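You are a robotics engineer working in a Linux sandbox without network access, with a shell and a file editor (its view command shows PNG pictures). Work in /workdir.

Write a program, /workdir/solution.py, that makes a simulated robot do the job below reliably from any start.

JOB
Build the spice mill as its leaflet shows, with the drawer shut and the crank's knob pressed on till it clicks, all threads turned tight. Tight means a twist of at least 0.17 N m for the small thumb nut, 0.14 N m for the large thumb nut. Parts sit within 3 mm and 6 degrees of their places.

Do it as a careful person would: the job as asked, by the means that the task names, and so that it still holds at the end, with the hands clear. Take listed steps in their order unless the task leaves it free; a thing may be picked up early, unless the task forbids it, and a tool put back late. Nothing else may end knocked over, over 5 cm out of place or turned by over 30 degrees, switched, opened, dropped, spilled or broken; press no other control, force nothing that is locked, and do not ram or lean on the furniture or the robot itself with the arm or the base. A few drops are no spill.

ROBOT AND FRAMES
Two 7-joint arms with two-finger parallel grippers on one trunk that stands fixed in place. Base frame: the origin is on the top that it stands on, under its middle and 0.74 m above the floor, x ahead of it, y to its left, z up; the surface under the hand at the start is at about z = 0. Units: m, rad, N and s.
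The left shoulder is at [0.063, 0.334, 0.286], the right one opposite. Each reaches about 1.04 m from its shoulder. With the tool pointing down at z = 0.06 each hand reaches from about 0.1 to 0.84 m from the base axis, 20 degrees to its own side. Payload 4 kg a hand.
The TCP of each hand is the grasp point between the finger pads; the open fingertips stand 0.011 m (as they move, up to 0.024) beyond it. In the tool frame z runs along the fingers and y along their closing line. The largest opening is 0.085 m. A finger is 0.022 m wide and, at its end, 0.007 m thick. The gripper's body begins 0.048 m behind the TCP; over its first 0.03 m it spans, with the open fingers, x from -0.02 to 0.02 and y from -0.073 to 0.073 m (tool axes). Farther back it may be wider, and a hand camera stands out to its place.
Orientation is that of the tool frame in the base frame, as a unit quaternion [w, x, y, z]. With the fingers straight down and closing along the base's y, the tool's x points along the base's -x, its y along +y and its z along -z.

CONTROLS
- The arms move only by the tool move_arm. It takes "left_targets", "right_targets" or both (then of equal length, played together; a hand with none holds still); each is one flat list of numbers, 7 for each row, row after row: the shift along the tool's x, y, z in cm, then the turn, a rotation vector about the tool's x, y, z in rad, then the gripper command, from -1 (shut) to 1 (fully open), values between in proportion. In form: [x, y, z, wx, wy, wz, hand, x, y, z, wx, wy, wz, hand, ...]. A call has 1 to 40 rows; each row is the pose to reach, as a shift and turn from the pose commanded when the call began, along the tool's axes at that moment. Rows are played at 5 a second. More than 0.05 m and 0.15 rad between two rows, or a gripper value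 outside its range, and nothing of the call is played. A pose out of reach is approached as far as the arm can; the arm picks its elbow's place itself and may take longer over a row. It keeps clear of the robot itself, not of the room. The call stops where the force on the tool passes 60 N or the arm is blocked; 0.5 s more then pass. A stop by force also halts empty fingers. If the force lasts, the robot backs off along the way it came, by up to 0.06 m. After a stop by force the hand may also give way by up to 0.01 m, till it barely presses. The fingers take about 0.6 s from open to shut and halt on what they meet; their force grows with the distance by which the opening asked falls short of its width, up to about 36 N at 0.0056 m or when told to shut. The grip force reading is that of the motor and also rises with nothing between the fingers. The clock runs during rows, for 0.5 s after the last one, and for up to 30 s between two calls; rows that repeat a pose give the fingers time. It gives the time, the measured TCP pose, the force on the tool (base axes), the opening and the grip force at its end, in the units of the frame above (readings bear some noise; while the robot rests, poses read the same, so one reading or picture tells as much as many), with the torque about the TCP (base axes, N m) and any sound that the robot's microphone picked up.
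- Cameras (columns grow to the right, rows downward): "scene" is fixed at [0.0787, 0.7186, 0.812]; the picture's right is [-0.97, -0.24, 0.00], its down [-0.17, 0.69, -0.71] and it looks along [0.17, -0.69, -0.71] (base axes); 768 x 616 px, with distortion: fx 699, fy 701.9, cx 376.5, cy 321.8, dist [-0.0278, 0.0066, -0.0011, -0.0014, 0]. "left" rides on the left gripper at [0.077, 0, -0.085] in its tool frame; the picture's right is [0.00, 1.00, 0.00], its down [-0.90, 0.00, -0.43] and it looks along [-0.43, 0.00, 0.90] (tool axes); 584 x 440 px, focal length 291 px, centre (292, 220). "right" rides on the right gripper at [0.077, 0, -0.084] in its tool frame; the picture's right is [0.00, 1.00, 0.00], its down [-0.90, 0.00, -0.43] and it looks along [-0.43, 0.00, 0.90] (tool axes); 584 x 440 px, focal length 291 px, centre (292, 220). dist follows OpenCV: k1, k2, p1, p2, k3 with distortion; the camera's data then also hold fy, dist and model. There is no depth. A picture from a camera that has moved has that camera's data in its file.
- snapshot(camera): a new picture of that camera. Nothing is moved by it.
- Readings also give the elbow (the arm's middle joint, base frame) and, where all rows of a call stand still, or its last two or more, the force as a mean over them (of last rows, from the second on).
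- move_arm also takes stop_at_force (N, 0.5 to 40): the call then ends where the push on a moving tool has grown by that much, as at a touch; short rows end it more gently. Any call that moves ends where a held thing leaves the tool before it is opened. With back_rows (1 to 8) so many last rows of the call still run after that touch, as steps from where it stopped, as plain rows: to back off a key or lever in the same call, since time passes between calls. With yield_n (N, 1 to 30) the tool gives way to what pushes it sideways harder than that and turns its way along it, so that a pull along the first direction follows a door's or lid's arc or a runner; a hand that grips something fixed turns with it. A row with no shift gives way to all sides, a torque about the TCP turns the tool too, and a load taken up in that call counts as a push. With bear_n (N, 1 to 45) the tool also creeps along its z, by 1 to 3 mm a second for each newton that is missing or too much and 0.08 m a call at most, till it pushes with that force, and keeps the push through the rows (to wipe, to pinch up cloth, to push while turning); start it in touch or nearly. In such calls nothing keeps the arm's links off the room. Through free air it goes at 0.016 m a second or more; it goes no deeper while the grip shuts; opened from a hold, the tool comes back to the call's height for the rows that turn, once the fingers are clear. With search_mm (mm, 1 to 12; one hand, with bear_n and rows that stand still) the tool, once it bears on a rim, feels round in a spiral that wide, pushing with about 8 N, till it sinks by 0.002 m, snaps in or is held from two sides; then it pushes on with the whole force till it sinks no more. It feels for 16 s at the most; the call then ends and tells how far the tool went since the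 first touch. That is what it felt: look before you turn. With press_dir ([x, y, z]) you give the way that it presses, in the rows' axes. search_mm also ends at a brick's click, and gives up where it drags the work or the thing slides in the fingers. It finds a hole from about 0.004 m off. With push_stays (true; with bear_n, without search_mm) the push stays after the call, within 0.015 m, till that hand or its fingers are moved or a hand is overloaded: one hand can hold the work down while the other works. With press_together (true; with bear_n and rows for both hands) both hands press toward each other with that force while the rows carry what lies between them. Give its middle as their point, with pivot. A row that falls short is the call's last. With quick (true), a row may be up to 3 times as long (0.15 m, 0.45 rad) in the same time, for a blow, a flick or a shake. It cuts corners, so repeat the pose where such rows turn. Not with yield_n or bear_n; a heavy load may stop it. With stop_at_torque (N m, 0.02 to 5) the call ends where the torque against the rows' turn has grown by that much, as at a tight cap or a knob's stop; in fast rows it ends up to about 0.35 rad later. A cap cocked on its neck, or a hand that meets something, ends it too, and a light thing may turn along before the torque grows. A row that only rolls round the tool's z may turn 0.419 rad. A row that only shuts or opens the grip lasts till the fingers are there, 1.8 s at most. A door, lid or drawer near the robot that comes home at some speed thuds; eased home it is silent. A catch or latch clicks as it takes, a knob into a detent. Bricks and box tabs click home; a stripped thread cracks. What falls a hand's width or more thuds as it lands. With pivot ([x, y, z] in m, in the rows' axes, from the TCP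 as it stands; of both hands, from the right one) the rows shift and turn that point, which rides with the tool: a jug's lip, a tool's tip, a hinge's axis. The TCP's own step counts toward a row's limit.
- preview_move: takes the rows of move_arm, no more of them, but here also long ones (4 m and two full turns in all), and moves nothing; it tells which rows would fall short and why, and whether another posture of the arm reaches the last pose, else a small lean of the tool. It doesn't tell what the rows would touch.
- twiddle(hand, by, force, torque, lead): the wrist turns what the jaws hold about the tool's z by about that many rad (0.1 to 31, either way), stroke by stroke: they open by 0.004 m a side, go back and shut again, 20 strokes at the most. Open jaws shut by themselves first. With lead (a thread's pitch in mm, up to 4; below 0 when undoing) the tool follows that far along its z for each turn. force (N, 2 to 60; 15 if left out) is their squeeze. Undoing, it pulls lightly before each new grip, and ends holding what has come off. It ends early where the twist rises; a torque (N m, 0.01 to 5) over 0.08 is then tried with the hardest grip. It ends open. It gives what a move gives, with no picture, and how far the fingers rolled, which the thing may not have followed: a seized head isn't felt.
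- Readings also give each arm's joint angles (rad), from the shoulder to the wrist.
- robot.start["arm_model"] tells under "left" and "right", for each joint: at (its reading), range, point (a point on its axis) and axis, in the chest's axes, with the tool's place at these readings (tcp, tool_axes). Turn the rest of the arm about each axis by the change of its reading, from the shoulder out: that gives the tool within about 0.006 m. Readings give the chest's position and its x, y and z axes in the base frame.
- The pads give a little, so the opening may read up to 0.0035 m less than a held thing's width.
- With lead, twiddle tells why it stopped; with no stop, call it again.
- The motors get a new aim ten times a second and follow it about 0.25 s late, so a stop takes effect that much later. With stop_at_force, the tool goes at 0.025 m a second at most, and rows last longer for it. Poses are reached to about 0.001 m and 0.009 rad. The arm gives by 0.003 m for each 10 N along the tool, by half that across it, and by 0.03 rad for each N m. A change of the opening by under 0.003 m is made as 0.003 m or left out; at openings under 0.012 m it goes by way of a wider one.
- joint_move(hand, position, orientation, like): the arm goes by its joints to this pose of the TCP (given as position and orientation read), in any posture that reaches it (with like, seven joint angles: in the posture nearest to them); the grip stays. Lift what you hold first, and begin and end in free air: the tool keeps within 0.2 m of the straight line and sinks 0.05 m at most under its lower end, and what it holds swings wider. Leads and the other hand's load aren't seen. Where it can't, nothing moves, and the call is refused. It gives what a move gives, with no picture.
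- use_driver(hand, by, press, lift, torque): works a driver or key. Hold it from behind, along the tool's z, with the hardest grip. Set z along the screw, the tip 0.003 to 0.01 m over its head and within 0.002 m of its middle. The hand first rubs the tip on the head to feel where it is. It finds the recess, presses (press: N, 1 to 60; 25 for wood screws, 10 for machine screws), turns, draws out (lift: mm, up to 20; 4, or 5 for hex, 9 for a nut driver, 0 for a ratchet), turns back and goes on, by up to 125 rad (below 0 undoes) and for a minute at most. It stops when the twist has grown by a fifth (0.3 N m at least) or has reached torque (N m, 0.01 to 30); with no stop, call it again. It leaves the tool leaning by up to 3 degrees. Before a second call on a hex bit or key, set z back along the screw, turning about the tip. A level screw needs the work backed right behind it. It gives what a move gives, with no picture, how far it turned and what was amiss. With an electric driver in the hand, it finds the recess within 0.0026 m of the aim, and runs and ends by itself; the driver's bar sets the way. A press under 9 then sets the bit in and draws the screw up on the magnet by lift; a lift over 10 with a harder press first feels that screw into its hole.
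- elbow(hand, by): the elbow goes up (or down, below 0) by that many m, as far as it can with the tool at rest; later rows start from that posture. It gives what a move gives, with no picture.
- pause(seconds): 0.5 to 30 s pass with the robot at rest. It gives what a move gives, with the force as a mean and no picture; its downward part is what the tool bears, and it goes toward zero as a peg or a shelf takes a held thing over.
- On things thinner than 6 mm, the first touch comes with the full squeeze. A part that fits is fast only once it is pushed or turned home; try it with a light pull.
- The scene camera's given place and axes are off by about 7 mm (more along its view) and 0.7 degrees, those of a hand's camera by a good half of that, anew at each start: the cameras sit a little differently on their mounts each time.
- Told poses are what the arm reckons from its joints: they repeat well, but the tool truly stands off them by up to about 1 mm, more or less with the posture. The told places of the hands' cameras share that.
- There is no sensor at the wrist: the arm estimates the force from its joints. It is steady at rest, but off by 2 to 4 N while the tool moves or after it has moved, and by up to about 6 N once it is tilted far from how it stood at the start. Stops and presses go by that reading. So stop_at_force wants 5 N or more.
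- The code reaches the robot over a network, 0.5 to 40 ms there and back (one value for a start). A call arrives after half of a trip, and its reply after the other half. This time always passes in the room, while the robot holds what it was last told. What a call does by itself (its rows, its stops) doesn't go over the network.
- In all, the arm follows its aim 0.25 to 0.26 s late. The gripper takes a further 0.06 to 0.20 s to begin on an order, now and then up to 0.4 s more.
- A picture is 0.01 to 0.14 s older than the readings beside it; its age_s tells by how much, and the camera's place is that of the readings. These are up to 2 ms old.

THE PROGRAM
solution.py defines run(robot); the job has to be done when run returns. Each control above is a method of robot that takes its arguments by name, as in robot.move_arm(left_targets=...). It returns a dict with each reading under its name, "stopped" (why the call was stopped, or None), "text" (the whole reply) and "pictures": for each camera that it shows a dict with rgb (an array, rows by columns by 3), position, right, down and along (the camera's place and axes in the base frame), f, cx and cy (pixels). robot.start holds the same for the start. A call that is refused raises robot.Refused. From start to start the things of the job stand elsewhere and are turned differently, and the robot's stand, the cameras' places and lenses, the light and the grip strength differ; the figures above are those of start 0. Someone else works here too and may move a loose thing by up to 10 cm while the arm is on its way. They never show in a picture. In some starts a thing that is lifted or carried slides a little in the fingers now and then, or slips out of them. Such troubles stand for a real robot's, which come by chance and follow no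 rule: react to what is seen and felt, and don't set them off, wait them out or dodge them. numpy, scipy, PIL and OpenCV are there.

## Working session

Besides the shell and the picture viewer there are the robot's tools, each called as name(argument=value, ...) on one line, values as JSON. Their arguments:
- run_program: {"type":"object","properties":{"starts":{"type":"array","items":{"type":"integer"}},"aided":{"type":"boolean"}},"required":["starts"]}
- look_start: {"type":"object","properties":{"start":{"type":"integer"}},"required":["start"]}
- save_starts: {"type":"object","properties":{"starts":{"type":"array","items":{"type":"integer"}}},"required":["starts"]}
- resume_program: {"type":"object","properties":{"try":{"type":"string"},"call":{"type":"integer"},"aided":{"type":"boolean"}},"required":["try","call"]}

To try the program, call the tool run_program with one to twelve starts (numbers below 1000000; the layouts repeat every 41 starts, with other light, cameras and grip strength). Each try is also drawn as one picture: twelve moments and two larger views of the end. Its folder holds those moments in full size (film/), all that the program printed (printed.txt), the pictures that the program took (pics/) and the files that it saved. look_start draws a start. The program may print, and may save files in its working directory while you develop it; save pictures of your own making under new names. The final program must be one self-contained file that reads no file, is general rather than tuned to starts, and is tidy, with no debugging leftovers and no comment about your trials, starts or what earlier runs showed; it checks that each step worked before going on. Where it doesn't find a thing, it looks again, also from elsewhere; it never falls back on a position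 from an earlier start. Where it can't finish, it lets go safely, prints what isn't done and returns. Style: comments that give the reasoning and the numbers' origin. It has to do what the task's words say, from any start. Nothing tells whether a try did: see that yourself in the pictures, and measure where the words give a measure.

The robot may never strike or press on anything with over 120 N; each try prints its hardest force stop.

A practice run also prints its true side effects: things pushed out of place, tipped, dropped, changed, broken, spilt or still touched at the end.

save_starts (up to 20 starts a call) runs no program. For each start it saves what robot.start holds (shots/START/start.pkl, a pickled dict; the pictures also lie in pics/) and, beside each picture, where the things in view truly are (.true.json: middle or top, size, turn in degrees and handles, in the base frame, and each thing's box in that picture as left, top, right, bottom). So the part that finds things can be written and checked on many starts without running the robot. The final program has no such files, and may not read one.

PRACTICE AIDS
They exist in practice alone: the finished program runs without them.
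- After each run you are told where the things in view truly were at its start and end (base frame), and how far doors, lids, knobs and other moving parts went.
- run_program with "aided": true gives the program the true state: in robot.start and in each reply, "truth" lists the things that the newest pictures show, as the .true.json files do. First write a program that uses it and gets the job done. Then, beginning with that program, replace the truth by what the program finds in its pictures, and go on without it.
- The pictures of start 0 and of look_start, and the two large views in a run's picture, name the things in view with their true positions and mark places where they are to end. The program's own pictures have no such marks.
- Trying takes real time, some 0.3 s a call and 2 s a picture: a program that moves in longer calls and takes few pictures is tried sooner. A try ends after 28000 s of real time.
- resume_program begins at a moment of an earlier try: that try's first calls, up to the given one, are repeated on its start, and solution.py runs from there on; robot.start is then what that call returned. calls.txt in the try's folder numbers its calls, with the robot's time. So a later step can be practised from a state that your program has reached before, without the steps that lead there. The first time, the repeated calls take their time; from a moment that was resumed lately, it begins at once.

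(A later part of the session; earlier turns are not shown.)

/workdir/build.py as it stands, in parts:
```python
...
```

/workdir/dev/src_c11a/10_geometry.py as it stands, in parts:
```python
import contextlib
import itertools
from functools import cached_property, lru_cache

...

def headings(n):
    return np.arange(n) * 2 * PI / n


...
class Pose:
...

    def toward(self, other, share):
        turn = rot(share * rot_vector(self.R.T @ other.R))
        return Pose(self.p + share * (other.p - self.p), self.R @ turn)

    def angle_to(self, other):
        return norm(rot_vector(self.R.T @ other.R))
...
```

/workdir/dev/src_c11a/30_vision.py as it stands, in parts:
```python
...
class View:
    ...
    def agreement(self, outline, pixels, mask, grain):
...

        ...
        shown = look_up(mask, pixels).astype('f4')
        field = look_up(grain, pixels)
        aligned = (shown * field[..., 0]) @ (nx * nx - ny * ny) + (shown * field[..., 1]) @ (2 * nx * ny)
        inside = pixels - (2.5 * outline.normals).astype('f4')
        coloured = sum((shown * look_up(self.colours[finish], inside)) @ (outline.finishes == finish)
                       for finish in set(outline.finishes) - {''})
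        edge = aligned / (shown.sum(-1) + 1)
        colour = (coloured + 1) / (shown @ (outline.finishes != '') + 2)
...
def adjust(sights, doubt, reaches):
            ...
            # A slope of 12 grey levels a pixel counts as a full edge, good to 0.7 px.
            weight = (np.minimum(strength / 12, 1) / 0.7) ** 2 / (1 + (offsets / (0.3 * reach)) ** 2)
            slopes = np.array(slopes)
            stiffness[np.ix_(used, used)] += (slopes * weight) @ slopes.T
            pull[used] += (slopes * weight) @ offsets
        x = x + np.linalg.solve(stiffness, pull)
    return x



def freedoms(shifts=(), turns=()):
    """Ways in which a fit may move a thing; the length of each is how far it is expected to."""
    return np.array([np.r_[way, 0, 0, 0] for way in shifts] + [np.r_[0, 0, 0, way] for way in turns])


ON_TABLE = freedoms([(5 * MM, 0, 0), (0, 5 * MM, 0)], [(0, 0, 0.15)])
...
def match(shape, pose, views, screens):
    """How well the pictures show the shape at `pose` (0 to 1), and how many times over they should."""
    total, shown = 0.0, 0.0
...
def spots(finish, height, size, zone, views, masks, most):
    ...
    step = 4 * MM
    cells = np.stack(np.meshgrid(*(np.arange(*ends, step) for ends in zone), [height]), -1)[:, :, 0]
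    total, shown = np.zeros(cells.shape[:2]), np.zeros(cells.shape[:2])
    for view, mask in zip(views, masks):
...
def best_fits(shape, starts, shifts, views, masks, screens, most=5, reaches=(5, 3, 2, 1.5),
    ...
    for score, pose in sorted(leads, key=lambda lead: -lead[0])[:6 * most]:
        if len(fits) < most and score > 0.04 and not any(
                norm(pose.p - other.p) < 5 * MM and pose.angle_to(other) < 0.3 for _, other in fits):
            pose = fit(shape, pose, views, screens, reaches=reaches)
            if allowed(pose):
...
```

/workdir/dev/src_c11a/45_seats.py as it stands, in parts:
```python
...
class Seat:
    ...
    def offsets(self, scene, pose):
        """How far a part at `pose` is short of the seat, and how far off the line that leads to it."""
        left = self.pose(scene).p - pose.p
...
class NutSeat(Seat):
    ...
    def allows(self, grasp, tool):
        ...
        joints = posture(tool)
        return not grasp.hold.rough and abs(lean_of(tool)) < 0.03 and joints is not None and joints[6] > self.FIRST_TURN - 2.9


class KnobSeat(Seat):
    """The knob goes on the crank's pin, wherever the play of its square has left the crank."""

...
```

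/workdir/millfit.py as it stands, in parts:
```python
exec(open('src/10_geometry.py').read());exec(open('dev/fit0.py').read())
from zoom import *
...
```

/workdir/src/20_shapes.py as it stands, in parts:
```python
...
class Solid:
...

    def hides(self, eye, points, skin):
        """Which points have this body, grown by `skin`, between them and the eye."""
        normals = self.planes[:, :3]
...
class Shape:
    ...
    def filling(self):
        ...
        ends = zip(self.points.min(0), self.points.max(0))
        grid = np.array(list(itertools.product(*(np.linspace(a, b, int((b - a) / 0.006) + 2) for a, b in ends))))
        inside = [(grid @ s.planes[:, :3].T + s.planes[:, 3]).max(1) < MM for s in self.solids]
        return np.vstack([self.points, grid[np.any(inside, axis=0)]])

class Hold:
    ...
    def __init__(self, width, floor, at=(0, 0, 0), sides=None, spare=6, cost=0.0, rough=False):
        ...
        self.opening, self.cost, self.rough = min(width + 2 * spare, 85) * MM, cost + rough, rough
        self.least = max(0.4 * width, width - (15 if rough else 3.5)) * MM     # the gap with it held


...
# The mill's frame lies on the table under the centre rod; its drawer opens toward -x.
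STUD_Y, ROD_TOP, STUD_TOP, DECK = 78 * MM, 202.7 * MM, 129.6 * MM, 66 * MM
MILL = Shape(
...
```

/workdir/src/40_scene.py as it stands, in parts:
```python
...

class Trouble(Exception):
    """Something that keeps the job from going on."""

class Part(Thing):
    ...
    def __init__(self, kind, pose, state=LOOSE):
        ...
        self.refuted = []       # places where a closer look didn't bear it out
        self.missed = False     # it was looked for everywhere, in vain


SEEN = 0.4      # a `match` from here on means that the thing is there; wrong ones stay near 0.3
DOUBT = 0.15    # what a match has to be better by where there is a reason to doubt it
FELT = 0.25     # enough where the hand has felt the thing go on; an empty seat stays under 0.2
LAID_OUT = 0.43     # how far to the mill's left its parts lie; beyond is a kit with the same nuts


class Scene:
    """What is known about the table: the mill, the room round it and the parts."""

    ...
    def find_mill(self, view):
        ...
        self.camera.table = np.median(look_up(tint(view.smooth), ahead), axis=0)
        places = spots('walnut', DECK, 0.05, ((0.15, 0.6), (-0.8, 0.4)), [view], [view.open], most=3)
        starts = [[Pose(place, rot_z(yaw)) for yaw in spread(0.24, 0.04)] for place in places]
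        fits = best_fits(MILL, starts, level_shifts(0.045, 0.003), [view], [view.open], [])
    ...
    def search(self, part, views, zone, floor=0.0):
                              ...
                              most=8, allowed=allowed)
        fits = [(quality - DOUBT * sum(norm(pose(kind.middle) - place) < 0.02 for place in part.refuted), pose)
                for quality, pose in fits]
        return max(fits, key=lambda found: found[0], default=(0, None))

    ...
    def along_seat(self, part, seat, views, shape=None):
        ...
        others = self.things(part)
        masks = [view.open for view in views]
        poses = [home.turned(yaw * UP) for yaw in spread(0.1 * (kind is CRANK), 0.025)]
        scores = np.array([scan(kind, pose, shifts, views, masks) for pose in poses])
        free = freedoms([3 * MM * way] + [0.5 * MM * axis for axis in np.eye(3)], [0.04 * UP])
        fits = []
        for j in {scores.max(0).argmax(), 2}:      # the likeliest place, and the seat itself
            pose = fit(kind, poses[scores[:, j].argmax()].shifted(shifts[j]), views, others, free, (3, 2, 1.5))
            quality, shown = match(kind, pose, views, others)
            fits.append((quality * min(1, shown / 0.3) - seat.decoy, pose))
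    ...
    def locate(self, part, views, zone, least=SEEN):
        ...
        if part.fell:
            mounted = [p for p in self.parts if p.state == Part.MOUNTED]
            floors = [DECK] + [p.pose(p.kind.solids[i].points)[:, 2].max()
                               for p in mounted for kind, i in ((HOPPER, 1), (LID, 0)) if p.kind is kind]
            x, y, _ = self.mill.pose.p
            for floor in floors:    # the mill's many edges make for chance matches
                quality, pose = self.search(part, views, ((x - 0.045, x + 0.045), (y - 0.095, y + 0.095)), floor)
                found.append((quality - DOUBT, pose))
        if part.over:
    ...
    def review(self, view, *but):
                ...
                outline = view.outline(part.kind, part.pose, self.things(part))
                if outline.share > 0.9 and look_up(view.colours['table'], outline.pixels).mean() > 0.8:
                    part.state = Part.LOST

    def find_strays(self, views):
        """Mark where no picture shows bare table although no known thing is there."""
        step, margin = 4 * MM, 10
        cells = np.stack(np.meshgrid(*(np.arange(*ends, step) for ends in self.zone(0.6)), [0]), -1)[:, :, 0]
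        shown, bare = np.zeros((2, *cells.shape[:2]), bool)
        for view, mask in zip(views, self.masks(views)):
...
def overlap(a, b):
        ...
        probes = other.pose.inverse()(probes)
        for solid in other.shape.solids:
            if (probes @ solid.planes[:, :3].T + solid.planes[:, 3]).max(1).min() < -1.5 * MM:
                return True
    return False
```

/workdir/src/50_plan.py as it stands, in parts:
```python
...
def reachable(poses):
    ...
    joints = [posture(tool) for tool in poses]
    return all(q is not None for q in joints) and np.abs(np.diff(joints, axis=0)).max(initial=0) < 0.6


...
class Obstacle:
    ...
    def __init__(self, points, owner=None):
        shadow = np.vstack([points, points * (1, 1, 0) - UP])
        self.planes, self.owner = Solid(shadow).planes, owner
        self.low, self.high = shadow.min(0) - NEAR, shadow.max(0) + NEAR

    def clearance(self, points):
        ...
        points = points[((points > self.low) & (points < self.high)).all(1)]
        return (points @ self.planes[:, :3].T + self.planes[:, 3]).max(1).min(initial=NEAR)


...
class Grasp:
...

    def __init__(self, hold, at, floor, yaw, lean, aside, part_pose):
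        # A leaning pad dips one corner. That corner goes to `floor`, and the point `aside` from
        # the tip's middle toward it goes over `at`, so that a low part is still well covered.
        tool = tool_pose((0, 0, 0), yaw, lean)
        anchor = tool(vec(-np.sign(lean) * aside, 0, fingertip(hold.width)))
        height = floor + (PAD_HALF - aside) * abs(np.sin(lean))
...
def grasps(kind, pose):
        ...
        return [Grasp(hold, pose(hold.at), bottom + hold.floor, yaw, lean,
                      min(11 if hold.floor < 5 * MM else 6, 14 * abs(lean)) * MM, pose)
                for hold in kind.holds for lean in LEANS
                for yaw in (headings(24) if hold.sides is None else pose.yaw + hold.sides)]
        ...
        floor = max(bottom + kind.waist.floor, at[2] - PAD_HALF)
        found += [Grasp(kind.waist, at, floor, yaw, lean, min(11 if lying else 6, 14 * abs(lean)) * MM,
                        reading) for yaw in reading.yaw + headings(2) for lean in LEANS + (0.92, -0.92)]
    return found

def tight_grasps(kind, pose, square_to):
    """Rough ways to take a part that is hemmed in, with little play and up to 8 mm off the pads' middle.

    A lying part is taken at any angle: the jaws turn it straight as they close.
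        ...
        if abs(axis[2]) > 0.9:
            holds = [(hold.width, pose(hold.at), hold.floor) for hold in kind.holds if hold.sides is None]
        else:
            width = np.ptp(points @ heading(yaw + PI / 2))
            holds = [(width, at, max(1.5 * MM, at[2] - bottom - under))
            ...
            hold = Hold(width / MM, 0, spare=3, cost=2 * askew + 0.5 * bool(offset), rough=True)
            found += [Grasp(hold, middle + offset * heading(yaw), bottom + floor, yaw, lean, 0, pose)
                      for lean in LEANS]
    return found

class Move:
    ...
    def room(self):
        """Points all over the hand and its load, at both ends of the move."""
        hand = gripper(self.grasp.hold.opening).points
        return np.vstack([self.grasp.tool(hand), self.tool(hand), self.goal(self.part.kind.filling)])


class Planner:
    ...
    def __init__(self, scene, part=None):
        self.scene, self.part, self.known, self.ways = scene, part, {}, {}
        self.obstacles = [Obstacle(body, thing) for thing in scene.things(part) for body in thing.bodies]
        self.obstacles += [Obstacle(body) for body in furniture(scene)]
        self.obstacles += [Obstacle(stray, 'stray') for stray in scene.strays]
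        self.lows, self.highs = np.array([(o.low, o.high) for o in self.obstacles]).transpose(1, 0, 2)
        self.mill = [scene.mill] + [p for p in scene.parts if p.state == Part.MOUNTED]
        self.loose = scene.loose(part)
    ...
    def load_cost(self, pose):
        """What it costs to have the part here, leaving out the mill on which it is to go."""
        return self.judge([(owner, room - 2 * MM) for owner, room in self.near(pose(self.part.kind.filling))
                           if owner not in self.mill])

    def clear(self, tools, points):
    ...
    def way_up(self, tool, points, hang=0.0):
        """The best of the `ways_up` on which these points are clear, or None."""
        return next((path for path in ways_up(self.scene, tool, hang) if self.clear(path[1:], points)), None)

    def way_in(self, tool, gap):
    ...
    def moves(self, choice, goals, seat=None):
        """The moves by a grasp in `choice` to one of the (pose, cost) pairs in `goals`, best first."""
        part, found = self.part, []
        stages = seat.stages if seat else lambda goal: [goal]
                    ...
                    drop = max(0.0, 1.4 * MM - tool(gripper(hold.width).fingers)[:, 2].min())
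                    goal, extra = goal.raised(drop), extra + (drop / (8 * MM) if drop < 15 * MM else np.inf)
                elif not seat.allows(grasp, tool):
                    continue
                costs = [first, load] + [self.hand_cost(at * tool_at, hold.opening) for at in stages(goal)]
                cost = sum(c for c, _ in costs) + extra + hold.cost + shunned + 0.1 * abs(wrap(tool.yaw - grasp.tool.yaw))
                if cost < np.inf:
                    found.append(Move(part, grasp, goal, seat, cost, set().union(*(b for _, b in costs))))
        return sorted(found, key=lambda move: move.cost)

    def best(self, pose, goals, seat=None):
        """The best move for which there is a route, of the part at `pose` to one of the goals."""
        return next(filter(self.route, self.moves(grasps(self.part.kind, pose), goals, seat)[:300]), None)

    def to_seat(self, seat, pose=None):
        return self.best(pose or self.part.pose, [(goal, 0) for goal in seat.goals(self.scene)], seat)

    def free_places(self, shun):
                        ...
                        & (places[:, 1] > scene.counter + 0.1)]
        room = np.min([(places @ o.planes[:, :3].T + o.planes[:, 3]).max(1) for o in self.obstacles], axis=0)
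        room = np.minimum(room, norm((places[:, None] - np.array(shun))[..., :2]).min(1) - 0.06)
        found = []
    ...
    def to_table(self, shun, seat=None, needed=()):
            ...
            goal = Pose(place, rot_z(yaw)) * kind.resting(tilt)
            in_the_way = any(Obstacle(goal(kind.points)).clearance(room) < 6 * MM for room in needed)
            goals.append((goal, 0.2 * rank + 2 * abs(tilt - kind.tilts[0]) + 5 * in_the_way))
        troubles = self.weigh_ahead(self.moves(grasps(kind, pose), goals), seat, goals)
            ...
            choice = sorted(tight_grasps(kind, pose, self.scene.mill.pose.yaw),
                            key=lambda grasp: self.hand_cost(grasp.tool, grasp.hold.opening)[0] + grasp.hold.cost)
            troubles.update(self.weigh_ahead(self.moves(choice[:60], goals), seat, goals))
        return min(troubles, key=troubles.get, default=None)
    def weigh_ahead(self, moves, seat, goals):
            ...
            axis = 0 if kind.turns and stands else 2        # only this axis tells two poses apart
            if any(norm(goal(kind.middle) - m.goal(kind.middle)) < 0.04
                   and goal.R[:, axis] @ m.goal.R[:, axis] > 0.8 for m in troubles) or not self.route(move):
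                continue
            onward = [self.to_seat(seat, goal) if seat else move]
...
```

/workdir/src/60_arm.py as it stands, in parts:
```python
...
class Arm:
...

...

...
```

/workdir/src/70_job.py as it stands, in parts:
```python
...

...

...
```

```bash
cd /workdir && cat > e.py <<'EOF'
from sub import sub
sub('10_geometry.py',
('''import contextlib
import itertools
''','''"""Builds the spice mill as its leaflet shows, with the right arm and its hand camera.

The mill and its parts are modelled as convex bodies, whose outlines are fitted to the edges in
pictures. The same bodies tell the planner where the hand has room. Each part is looked at closely,
taken, felt onto its rod or stud and then checked in a picture. A part that is in the way is put
aside; one that has been moved or has slipped out is looked for again, and stood up if it lies.
"""
import contextlib
import itertools
'''),
('''    def toward(self, other, share):
        turn = rot(share * rot_vector(self.R.T @ other.R))
        return Pose(self.p + share * (other.p - self.p), self.R @ turn)

''',''),
('''def headings(n):
''','''def lattice(zone, step, height):
    """Level points, in rows and columns, all over a zone (x range, y range)."""
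    return np.stack(np.meshgrid(*(np.arange(*ends, step) for ends in zone), [height]), -1)[:, :, 0]


def headings(n):
'''))
sub('20_shapes.py',
('''        grid = np.array(list(itertools.product(*(np.linspace(a, b, int((b - a) / 0.006) + 2) for a, b in ends))))
''','''        axes = [np.linspace(a, b, int((b - a) / 0.006) + 2) for a, b in ends]
        grid = np.array(list(itertools.product(*axes)))
'''),
('''        self.least = max(0.4 * width, width - (15 if rough else 3.5)) * MM     # the gap with it held
''','''        # The least gap that means the part is held: the pads give by up to 3.5 mm.
        self.least = max(0.4 * width, width - (15 if rough else 3.5)) * MM
'''),
("STUD_Y, ROD_TOP, STUD_TOP, DECK = 78 * MM, 202.7 * MM, 129.6 * MM, 66 * MM","ROD_TOP, DECK = 202.7 * MM, 66 * MM"))
sub('30_vision.py',
('''        field = look_up(grain, pixels)
        aligned = (shown * field[..., 0]) @ (nx * nx - ny * ny) + (shown * field[..., 1]) @ (2 * nx * ny)
''','''        cosine, sine = np.moveaxis(look_up(grain, pixels), -1, 0)
        aligned = (shown * cosine) @ (nx * nx - ny * ny) + (shown * sine) @ (2 * nx * ny)
'''),
('''        coloured = sum((shown * look_up(self.colours[finish], inside)) @ (outline.finishes == finish)
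                       for finish in set(outline.finishes) - {''})
''','''        coloured = sum((shown * look_up(self.colours[name], inside)) @ (outline.finishes == name)
                       for name in set(outline.finishes) - {''})
'''),
('''            weight = (np.minimum(strength / 12, 1) / 0.7) ** 2 / (1 + (offsets / (0.3 * reach)) ** 2)
''','''            weight = (np.minimum(strength / 12, 1) / 0.7) ** 2
            weight = weight / (1 + (offsets / (0.3 * reach)) ** 2)
'''),
('''    return x



def freedoms''','''    return x


def freedoms'''),
('''    return np.array([np.r_[way, 0, 0, 0] for way in shifts] + [np.r_[0, 0, 0, way] for way in turns])
''','''    return np.array([np.r_[way, 0, 0, 0] for way in shifts]
                    + [np.r_[0, 0, 0, way] for way in turns])
'''),
('''"""How well the pictures show the shape at `pose` (0 to 1), and how many times over they should."""''',
 '''"""How well the pictures show the shape at `pose` (0 to 1), and how often it is in view."""'''),
('''    cells = np.stack(np.meshgrid(*(np.arange(*ends, step) for ends in zone), [height]), -1)[:, :, 0]
''','''    cells = lattice(zone, step, height)
'''),
('''        if len(fits) < most and score > 0.04 and not any(
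                norm(pose.p - other.p) < 5 * MM and pose.angle_to(other) < 0.3 for _, other in fits):
''','''        known = any(norm(pose.p - old.p) < 5 * MM and pose.angle_to(old) < 0.3 for _, old in fits)
        if len(fits) < most and score > 0.04 and not known:
'''))
sub('40_scene.py',
('''        places = spots('walnut', DECK, 0.05, ((0.15, 0.6), (-0.8, 0.4)), [view], [view.open], most=3)
''','''        in_reach = (0.15, 0.6), (-0.8, 0.4)
        places = spots('walnut', DECK, 0.05, in_reach, [view], [view.open], most=3)
'''),
('''        fits = [(quality - DOUBT * sum(norm(pose(kind.middle) - place) < 0.02 for place in part.refuted), pose)
                for quality, pose in fits]
''','''        fits = [(quality - part.doubt(pose), pose) for quality, pose in fits]
'''),
('''        self.missed = False     # it was looked for everywhere, in vain


SEEN = 0.4      # a `match` from here on means that the thing is there; wrong ones stay near 0.3
DOUBT = 0.15    # what a match has to be better by where there is a reason to doubt it
FELT = 0.25     # enough where the hand has felt the thing go on; an empty seat stays under 0.2
LAID_OUT = 0.43     # how far to the mill's left its parts lie; beyond is a kit with the same nuts
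''','''        self.missed = False     # it was looked for everywhere, in vain

    def doubt(self, pose):
        return DOUBT * sum(norm(pose(self.kind.middle) - place) < 0.02 for place in self.refuted)
'''),
('''class Trouble(Exception):
''','''SEEN = 0.4      # a `match` from here on means that the thing is there; wrong ones stay near 0.3
DOUBT = 0.15    # what a match has to be better by where there is a reason to doubt it
FELT = 0.25     # enough where the hand has felt the thing go on; an empty seat stays under 0.2
LAID_OUT = 0.43     # how far to the mill's left its parts lie; beyond is a kit with the same nuts


class Trouble(Exception):
'''),
('''            pose = fit(kind, poses[scores[:, j].argmax()].shifted(shifts[j]), views, others, free, (3, 2, 1.5))
''','''            start = poses[scores[:, j].argmax()].shifted(shifts[j])
            pose = fit(kind, start, views, others, free, (3, 2, 1.5))
'''),
('''            mounted = [p for p in self.parts if p.state == Part.MOUNTED]
            floors = [DECK] + [p.pose(p.kind.solids[i].points)[:, 2].max()
                               for p in mounted for kind, i in ((HOPPER, 1), (LID, 0)) if p.kind is kind]
            x, y, _ = self.mill.pose.p
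            for floor in floors:    # the mill's many edges make for chance matches
                quality, pose = self.search(part, views, ((x - 0.045, x + 0.045), (y - 0.095, y + 0.095)), floor)
''','''            plates = {HOPPER: 1, LID: 0}        # the bodies of these on which a part can land
            floors = [DECK] + [p.bodies[plates[p.kind]][:, 2].max() for p in self.parts
                               if p.state == Part.MOUNTED and p.kind in plates]
            x, y, _ = self.mill.pose.p
            deck = (x - 0.045, x + 0.045), (y - 0.095, y + 0.095)
            for floor in floors:    # the mill's many edges make for chance matches
                quality, pose = self.search(part, views, deck, floor)
'''),
('''                if outline.share > 0.9 and look_up(view.colours['table'], outline.pixels).mean() > 0.8:
''','''                bare = look_up(view.colours['table'], outline.pixels)
                if outline.share > 0.9 and bare.mean() > 0.8:
'''),
('''        step, margin = 4 * MM, 10
        cells = np.stack(np.meshgrid(*(np.arange(*ends, step) for ends in self.zone(0.6)), [0]), -1)[:, :, 0]
''','''        cells, margin = lattice(self.zone(0.6), 4 * MM, 0), 10
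'''))
sub('45_seats.py',
('''"""How far a part at `pose` is short of the seat, and how far off the line that leads to it."""''',
 '''"""How far a part at `pose` is short of the seat, and how far off the line to it."""'''),
('''        return not grasp.hold.rough and abs(lean_of(tool)) < 0.03 and joints is not None and joints[6] > self.FIRST_TURN - 2.9
''','''        return (not grasp.hold.rough and abs(lean_of(tool)) < 0.03
                and joints is not None and joints[6] > self.FIRST_TURN - 2.9)
'''),
('''"""The knob goes on the crank's pin, wherever the play of its square has left the crank."""''',
 '''"""The knob goes on the crank's pin, so its place is in the crank's frame."""'''))
sub('50_plan.py',
('''    return all(q is not None for q in joints) and np.abs(np.diff(joints, axis=0)).max(initial=0) < 0.6
''','''    return all(q is not None for q in joints) and (np.abs(np.diff(joints, axis=0)) < 0.6).all()
'''),
('''    def __init__(self, hold, at, floor, yaw, lean, aside, part_pose):
        # A leaning pad dips one corner. That corner goes to `floor`, and the point `aside` from
        # the tip's middle toward it goes over `at`, so that a low part is still well covered.
        tool = tool_pose((0, 0, 0), yaw, lean)
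''','''    def __init__(self, hold, at, floor, yaw, lean, aside, part_pose):
        # A leaning pad dips one corner. That corner goes to `floor`, and a point up to `aside` mm
        # from the tip's middle toward it goes over `at`, so that a low part is still well covered.
        tool, aside = tool_pose((0, 0, 0), yaw, lean), min(aside, 14 * abs(lean)) * MM
'''),
('''                      min(11 if hold.floor < 5 * MM else 6, 14 * abs(lean)) * MM, pose)
''','''                      11 if hold.floor < 5 * MM else 6, pose)
'''),
('''        found += [Grasp(kind.waist, at, floor, yaw, lean, min(11 if lying else 6, 14 * abs(lean)) * MM,
                        reading) for yaw in reading.yaw + headings(2) for lean in LEANS + (0.92, -0.92)]
''','''        found += [Grasp(kind.waist, at, floor, yaw, lean, 11 if lying else 6, reading)
                  for yaw in reading.yaw + headings(2) for lean in LEANS + (0.92, -0.92)]
'''),
('''"""Rough ways to take a part that is hemmed in, with little play and up to 8 mm off the pads' middle.
''','''"""Rough ways to take a part that is hemmed in: with little play, or off the pads' middle.
'''),
('''            holds = [(hold.width, pose(hold.at), hold.floor) for hold in kind.holds if hold.sides is None]
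''','''            holds = [(hold.width, pose(hold.at), hold.floor)
                     for hold in kind.holds if hold.sides is None]
'''),
('''            found += [Grasp(hold, middle + offset * heading(yaw), bottom + floor, yaw, lean, 0, pose)
                      for lean in LEANS]
''','''            place = middle + offset * heading(yaw)
            found += [Grasp(hold, place, bottom + floor, yaw, lean, 0, pose) for lean in LEANS]
'''),
('''        hand = gripper(self.grasp.hold.opening).points
        return np.vstack([self.grasp.tool(hand), self.tool(hand), self.goal(self.part.kind.filling)])
''','''        hand, load = gripper(self.grasp.hold.opening).points, self.part.kind.filling
        return np.vstack([self.grasp.tool(hand), self.tool(hand), self.goal(load)])
'''),
('''        self.obstacles = [Obstacle(body, thing) for thing in scene.things(part) for body in thing.bodies]
''','''        self.obstacles = [Obstacle(body, thing)
                          for thing in scene.things(part) for body in thing.bodies]
'''),
('''        self.lows, self.highs = np.array([(o.low, o.high) for o in self.obstacles]).transpose(1, 0, 2)
''','''        self.lows, self.highs = np.stack([(o.low, o.high) for o in self.obstacles], axis=1)
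'''),
('''        return self.judge([(owner, room - 2 * MM) for owner, room in self.near(pose(self.part.kind.filling))
                           if owner not in self.mill])
''','''        near = self.near(pose(self.part.kind.filling))
        return self.judge([(owner, room - 2 * MM) for owner, room in near
                           if owner not in self.mill])
'''),
('''        return next((path for path in ways_up(self.scene, tool, hang) if self.clear(path[1:], points)), None)
''','''        paths = ways_up(self.scene, tool, hang)
        return next((path for path in paths if self.clear(path[1:], points)), None)
'''),
('''        """The moves by a grasp in `choice` to one of the (pose, cost) pairs in `goals`, best first."""
''','''        """The moves by a grasp in `choice` to one of the (pose, cost) `goals`, best first."""
'''),
('''                    goal, extra = goal.raised(drop), extra + (drop / (8 * MM) if drop < 15 * MM else np.inf)
''','''                    goal = goal.raised(drop)
                    extra += drop / (8 * MM) if drop < 15 * MM else np.inf
'''),
('''                costs = [first, load] + [self.hand_cost(at * tool_at, hold.opening) for at in stages(goal)]
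                cost = sum(c for c, _ in costs) + extra + hold.cost + shunned + 0.1 * abs(wrap(tool.yaw - grasp.tool.yaw))
                if cost < np.inf:
                    found.append(Move(part, grasp, goal, seat, cost, set().union(*(b for _, b in costs))))
''','''                ends = [self.hand_cost(at * tool_at, hold.opening) for at in stages(goal)]
                costs, blockers = zip(first, load, *ends)
                turn = abs(wrap(tool.yaw - grasp.tool.yaw))
                cost = sum(costs) + extra + hold.cost + shunned + 0.1 * turn
                if cost < np.inf:
                    found.append(Move(part, grasp, goal, seat, cost, set().union(*blockers)))
'''),
('''        return next(filter(self.route, self.moves(grasps(self.part.kind, pose), goals, seat)[:300]), None)
''','''        moves = self.moves(grasps(self.part.kind, pose), goals, seat)
        return next(filter(self.route, moves[:300]), None)
'''),
('''        return self.best(pose or self.part.pose, [(goal, 0) for goal in seat.goals(self.scene)], seat)
''','''        goals = [(goal, 0) for goal in seat.goals(self.scene)]
        return self.best(pose or self.part.pose, goals, seat)
'''),
('''        room = np.min([(places @ o.planes[:, :3].T + o.planes[:, 3]).max(1) for o in self.obstacles], axis=0)
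''','''        room = np.min([o.solid.outside(places) for o in self.obstacles], axis=0)
'''),
('''        self.planes, self.owner = Solid(shadow).planes, owner
''','''        self.solid, self.owner = Solid(shadow), owner
'''),
('''        return (points @ self.planes[:, :3].T + self.planes[:, 3]).max(1).min(initial=NEAR)
''','''        return self.solid.outside(points).min(initial=NEAR)
'''),
('''            in_the_way = any(Obstacle(goal(kind.points)).clearance(room) < 6 * MM for room in needed)
''','''            there = Obstacle(goal(kind.points))
            in_the_way = any(there.clearance(room) < 6 * MM for room in needed)
'''),
('''                            key=lambda grasp: self.hand_cost(grasp.tool, grasp.hold.opening)[0] + grasp.hold.cost)
''','''                            key=lambda g: self.hand_cost(g.tool, g.hold.opening)[0] + g.hold.cost)
'''),
('''            if any(norm(goal(kind.middle) - m.goal(kind.middle)) < 0.04
                   and goal.R[:, axis] @ m.goal.R[:, axis] > 0.8 for m in troubles) or not self.route(move):
                continue
''','''            known = any(norm(goal(kind.middle) - old.goal(kind.middle)) < 0.04
                        and goal.R[:, axis] @ old.goal.R[:, axis] > 0.8 for old in troubles)
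            if known or not self.route(move):
                continue
'''),
('''            troubles[move] = min((len(move.blockers | then.blockers) + i / 2 for i, then in enumerate(onward) if then),
                                 default=len(move.blockers) + 9 - goal.R[2, 2])
''','''            counts = [len(move.blockers | then.blockers) + i / 2
                      for i, then in enumerate(onward) if then]
            troubles[move] = min(counts, default=len(move.blockers) + 9 - goal.R[2, 2])
'''))
sub('20_shapes.py',
('''    def hides(self, eye, points, skin):
''','''    def outside(self, points):
        """How far each point is from the body at least; below zero within it."""
        return (points @ self.planes[:, :3].T + self.planes[:, 3]).max(1)

    def hides(self, eye, points, skin):
'''),
('''        inside = [(grid @ s.planes[:, :3].T + s.planes[:, 3]).max(1) < MM for s in self.solids]
''','''        inside = [solid.outside(grid) < MM for solid in self.solids]
'''))
sub('40_scene.py',
('''        for solid in other.shape.solids:
            if (probes @ solid.planes[:, :3].T + solid.planes[:, 3]).max(1).min() < -1.5 * MM:
                return True
''','''        if any(solid.outside(probes).min() < -1.5 * MM for solid in other.shape.solids):
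            return True
'''))
sub('60_arm.py',
('''        return self.follow(glide(self.aim, near, 5 * MM) + glide(near, goal, 1.5 * MM), stop_at_force=force)
''','''        rows = glide(self.aim, near, 5 * MM) + glide(near, goal, 1.5 * MM)
        return self.follow(rows, stop_at_force=force)
'''),
('''        self.follow(poses or [self.aim] * 8, bear_n=force, press_dir=(way @ self.aim.R).tolist(), **options)
''','''        self.follow(poses or [self.aim] * 8, bear_n=force, press_dir=(way @ self.aim.R).tolist(),
                    **options)
'''),
('''        for place, yaw in (((0.25, 0.6, 0.45), 0), ((0.12, 0.66, 0.45), 2.14), ((0.3, 0.6, 0.42), PI)):
            tool = tool_pose(place, yaw)
            try:
                self.call('joint_move', hand='left', **joint_target(tool, posture(tool, SHOULDER * (1, -1, 1))))
''','''        for *place, yaw in ((0.25, 0.6, 0.45, 0), (0.12, 0.66, 0.45, 2.14), (0.3, 0.6, 0.42, PI)):
            tool = tool_pose(place, yaw)
            joints = posture(tool, SHOULDER * (1, -1, 1))
            try:
                self.call('joint_move', hand='left', **joint_target(tool, joints))
'''))
sub('70_job.py',
('''        views.append(self.look_from(*scene.mill.pose.p[:2], np.copysign(0.5, -arm.joints[6]), z=0.42))
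''','''        x, y, _ = scene.mill.pose.p
        views.append(self.look_from(x, y, np.copysign(0.5, -arm.joints[6]), z=0.42))
'''),
('''            if (scene.locate(part, views, zone, SEEN + DOUBT)
                    or close and scene.locate(part, close, near) or scene.locate(part, views, zone)):
''','''            if (scene.locate(part, views, zone, SEEN + DOUBT)
                    or (close and scene.locate(part, close, near))
                    or scene.locate(part, views, zone)):
'''),
('''        """A move that gets a part out of the room that is `needed`, or a wanted one to a better place.
''','''        """A move that frees the room which is `needed`, or gets a wanted part to a better place.
'''),
('''            planner, shun = Planner(scene, part), front + [p.middle for p in wanted if p is not part]
            move = planner.to_table(shun, seat) if part in wanted else planner.to_table(shun, needed=needed)
''','''            shun = front + [p.middle for p in wanted if p is not part]
            purpose = {'seat': seat} if part in wanted else {'needed': needed}
            move = Planner(scene, part).to_table(shun, **purpose)
'''),
('''        # The hand's own reckoning is good to 0.5 mm; the picture only counts where it is far off that.
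        if max(plain, moved) > SEEN:
            pose = pose.turned(swing * (swing > 0.035) * axis, pads).raised(slide * (slide < -2.3 * MM))
            self.held = view.tool.inverse() * pose
''','''        # The hand's own reckoning is good to 0.5 mm; the picture counts where it is far off that.
        if max(plain, moved) > SEEN:
            pose = pose.turned(swing * (swing > 0.035) * axis, pads)
            self.held = view.tool.inverse() * pose.raised(slide * (slide < -2.3 * MM))
'''),
('''"""Bring the drawer down in front of the mill and feed it in until it lies there by itself."""''',
 '''"""Bring the drawer down in front of the mill, and feed it in until it stays by itself."""'''),
('''                self.carry_out(self.way_out(blockers, [tool(gripper(gap).points) for tool in tools]))
''','''                needed = [tool(gripper(gap).points) for tool in tools]
                self.carry_out(self.way_out(blockers, needed))
'''),
('''"""Push the drawer's knob with the pads' sides, gently and then firmly, until it is flush."""''',
 '''"""Push the drawer's knob with the pads' sides, gently and then firmly, till it is shut."""'''),
('''        shut = home(vec(-46, 0, 17) * MM) - way * PAD_HALF      # the tips pass the knob's middle by 4 mm
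        stances = itertools.product(home.yaw + np.r_[spread(0.3, 0.15), PI + spread(0.3, 0.15)], [0], spread(0.8, 0.2))
''','''        shut = home(vec(-46, 0, 17) * MM) - way * PAD_HALF      # 4 mm under the knob's middle
        yaws = home.yaw + np.add.outer(headings(2), spread(0.3, 0.15)).ravel()
        stances = itertools.product(yaws, [0], spread(0.8, 0.2))
'''),
('''# a call lasts a minute and makes some 15 of the 33 rad that are left''','''# a call lasts a minute and makes some 15 of the 33 rad left'''),
('''# The wrist's feel is good to 0.05 N m, so the nut gets more and is then tried again.''',
 '''# The wrist's feel is good to 0.05 N m, so the nut gets more and is tried again.'''),
('''        poses = [crank.pose.turned(yaw * UP) for yaw in spread(PI, 0.02)]
        pose = max(poses, key=lambda pose: scan(CRANK, pose, np.zeros((1, 3)), views, [v.open for v in views]))
''','''        masks = [view.open for view in views]
        pose = max((crank.pose.turned(yaw * UP) for yaw in spread(PI, 0.02)),
                   key=lambda pose: scan(CRANK, pose, np.zeros((1, 3)), views, masks))
'''),
('''            here = min(range(len(path)), key=lambda i: norm(path[i].p - arm.pose.p) + 0.1 * path[i].angle_to(arm.pose))
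            here = max(min(here, len(path) - 2), 1)
''','''            apart = [norm(pose.p - arm.pose.p) + 0.1 * pose.angle_to(arm.pose) for pose in path]
            here = np.clip(np.argmin(apart), 1, len(path) - 2)
'''),
('''"""The distances from the goal at which rows end: 5 mm apart, but 1 mm near a catch or the goal."""''',
 '''"""The distances from the goal at which rows end: 5 mm apart, but 1 mm near it or a catch."""'''))
EOF
cat c.txt; pgrep -f t22.py; python e.py && awk 'length>100 {print FILENAME":"FNR": "$0}' src/*.py; python build.py && echo ok
```

```text
4764
ok
```

```bash
cd /workdir && export OMP_NUM_THREADS=1 OPENBLAS_NUM_THREADS=1 && cat > lint.py <<'E'
import ast,glob,builtins,collections,symtable
src=''.join(open(f).read() for f in sorted(glob.glob('/workdir/src/*.py')))
T=ast.parse(src)
loads=collections.Counter();attrs=collections.Counter();stores=set();astores=set()
for n in ast.walk(T):
    if isinstance(n,ast.Name):
        (loads.update([n.id]) if isinstance(n.ctx,ast.Load) else stores.add(n.id))
    elif isinstance(n,ast.Attribute):
        (attrs.update([n.attr]) if isinstance(n.ctx,ast.Load) else astores.add(n.attr))
    elif isinstance(n,(ast.FunctionDef,ast.ClassDef)): stores.add(n.name)
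print('unused',[s for s in stores|astores if not loads[s] and not attrs[s] and not s.startswith('_') and s!='run'])
top=symtable.symtable(src,'s','exec');G={s.get_name() for s in top.get_symbols() if s.is_assigned() or s.is_imported()}
def walk(t):
    for s in t.get_symbols():
        if s.is_global() and s.get_name() not in G and not hasattr(builtins,s.get_name()): print('undefined',t.get_name(),s.get_name())
    for c in t.get_children(): walk(c)
walk(top)
for f in ast.walk(T):
    if isinstance(f,ast.FunctionDef):
        used={n.id for n in ast.walk(f) if isinstance(n,ast.Name) and isinstance(n.ctx,ast.Load)}
        names={n.id for n in ast.walk(f) if isinstance(n,ast.Name) and isinstance(n.ctx,ast.Store)}|{a.arg for a in f.args.args}
        u=names-used-{'_','self'}
        if u: print('unused local',f.name,u)
print('long',[i+1 for i,l in enumerate(src.split('\n')) if len(l)>100], 'lines',src.count('\n'), 'triple blank',src.count('\n\n\n\n'))
E
python lint.py; python t22.py 9; python t60.py; cat c.txt; pgrep -f t22.py
```

```text
unused []
unused local way {'scene'}
unused local allows {'tool'}
unused local spiral {'distance'}
unused local spiral {'distance'}
long [] lines 2254 triple blank 0
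9 [ 0.4  -0.11] >small thu drawer(c0.7 l0.00 y-0.0 h55) lower b(c1.0 l0.45 y1.6) copper (c1.3 l0.45 y-0.4) upper b(c0.1 l0.00 y-0.0) pillar(c0.0 l0.00 y2.1) pillar(c0.4 l-0.25 y-2.8) burr ri(c1.2 l0.65 y1.8) hopper(c0.9 l0.65 y2.9) washer(c0.7 l0.25 y-1.6) washer(c0.8 l-0.25 y-1.5) small t(c0.2 l0.00 y-0.8) small t(c0.2 l0.00 y-0.4) lid(c0.1 l0.00 y2.5) crank(c1.0 l-0.25 y-1.6) collar(c0.8 l-0.25 y-2.1) large t(c0.2 l0.00 y-0.1) >knob knob(c1.0 l0.92 y-1.1) | 8s max 1
031_start38 pillar 0.56 [ 494.622 -346.732    9.   ] [0.469 0.883 0.   ] 2.7s
031_start33 collar 0.51 [411.254  46.702  13.   ] [ 0.825 -0.565  0.   ] 2.3s
031_start33 collar 0.42 [ 452.513 -289.826   13.   ] [-0.95   0.311  0.   ] 7.0s
031_start33 collar 0.46 [ 448.049 -113.46    13.   ] [1.    0.027 0.   ] 1.3s
245 0.8008843318668308 [463.338 -56.242   0.   ] 66.72352368112743 0.08959579467773438
308 0.7996091811558372 [460.194 -54.457   0.   ] 62.59494601661345 0.08336615562438965
312 0.7600445120104692 [459.816 -54.362   0.   ] 62.33903352010823 0.08487677574157715
372 0.7433298911735378 [458.55  -54.152   0.   ] 62.101899778343046 0.08475112915039062
376 0.7911472750144569 [458.116 -54.522   0.   ] 62.647982296698125 0.08923125267028809
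39 [ 0.34 -0.06] >drawer >upper bur >burr ring >large thu >knob | 12s max 2
```

```bash
cd /workdir && python build.py
```

```text
(no output)
```

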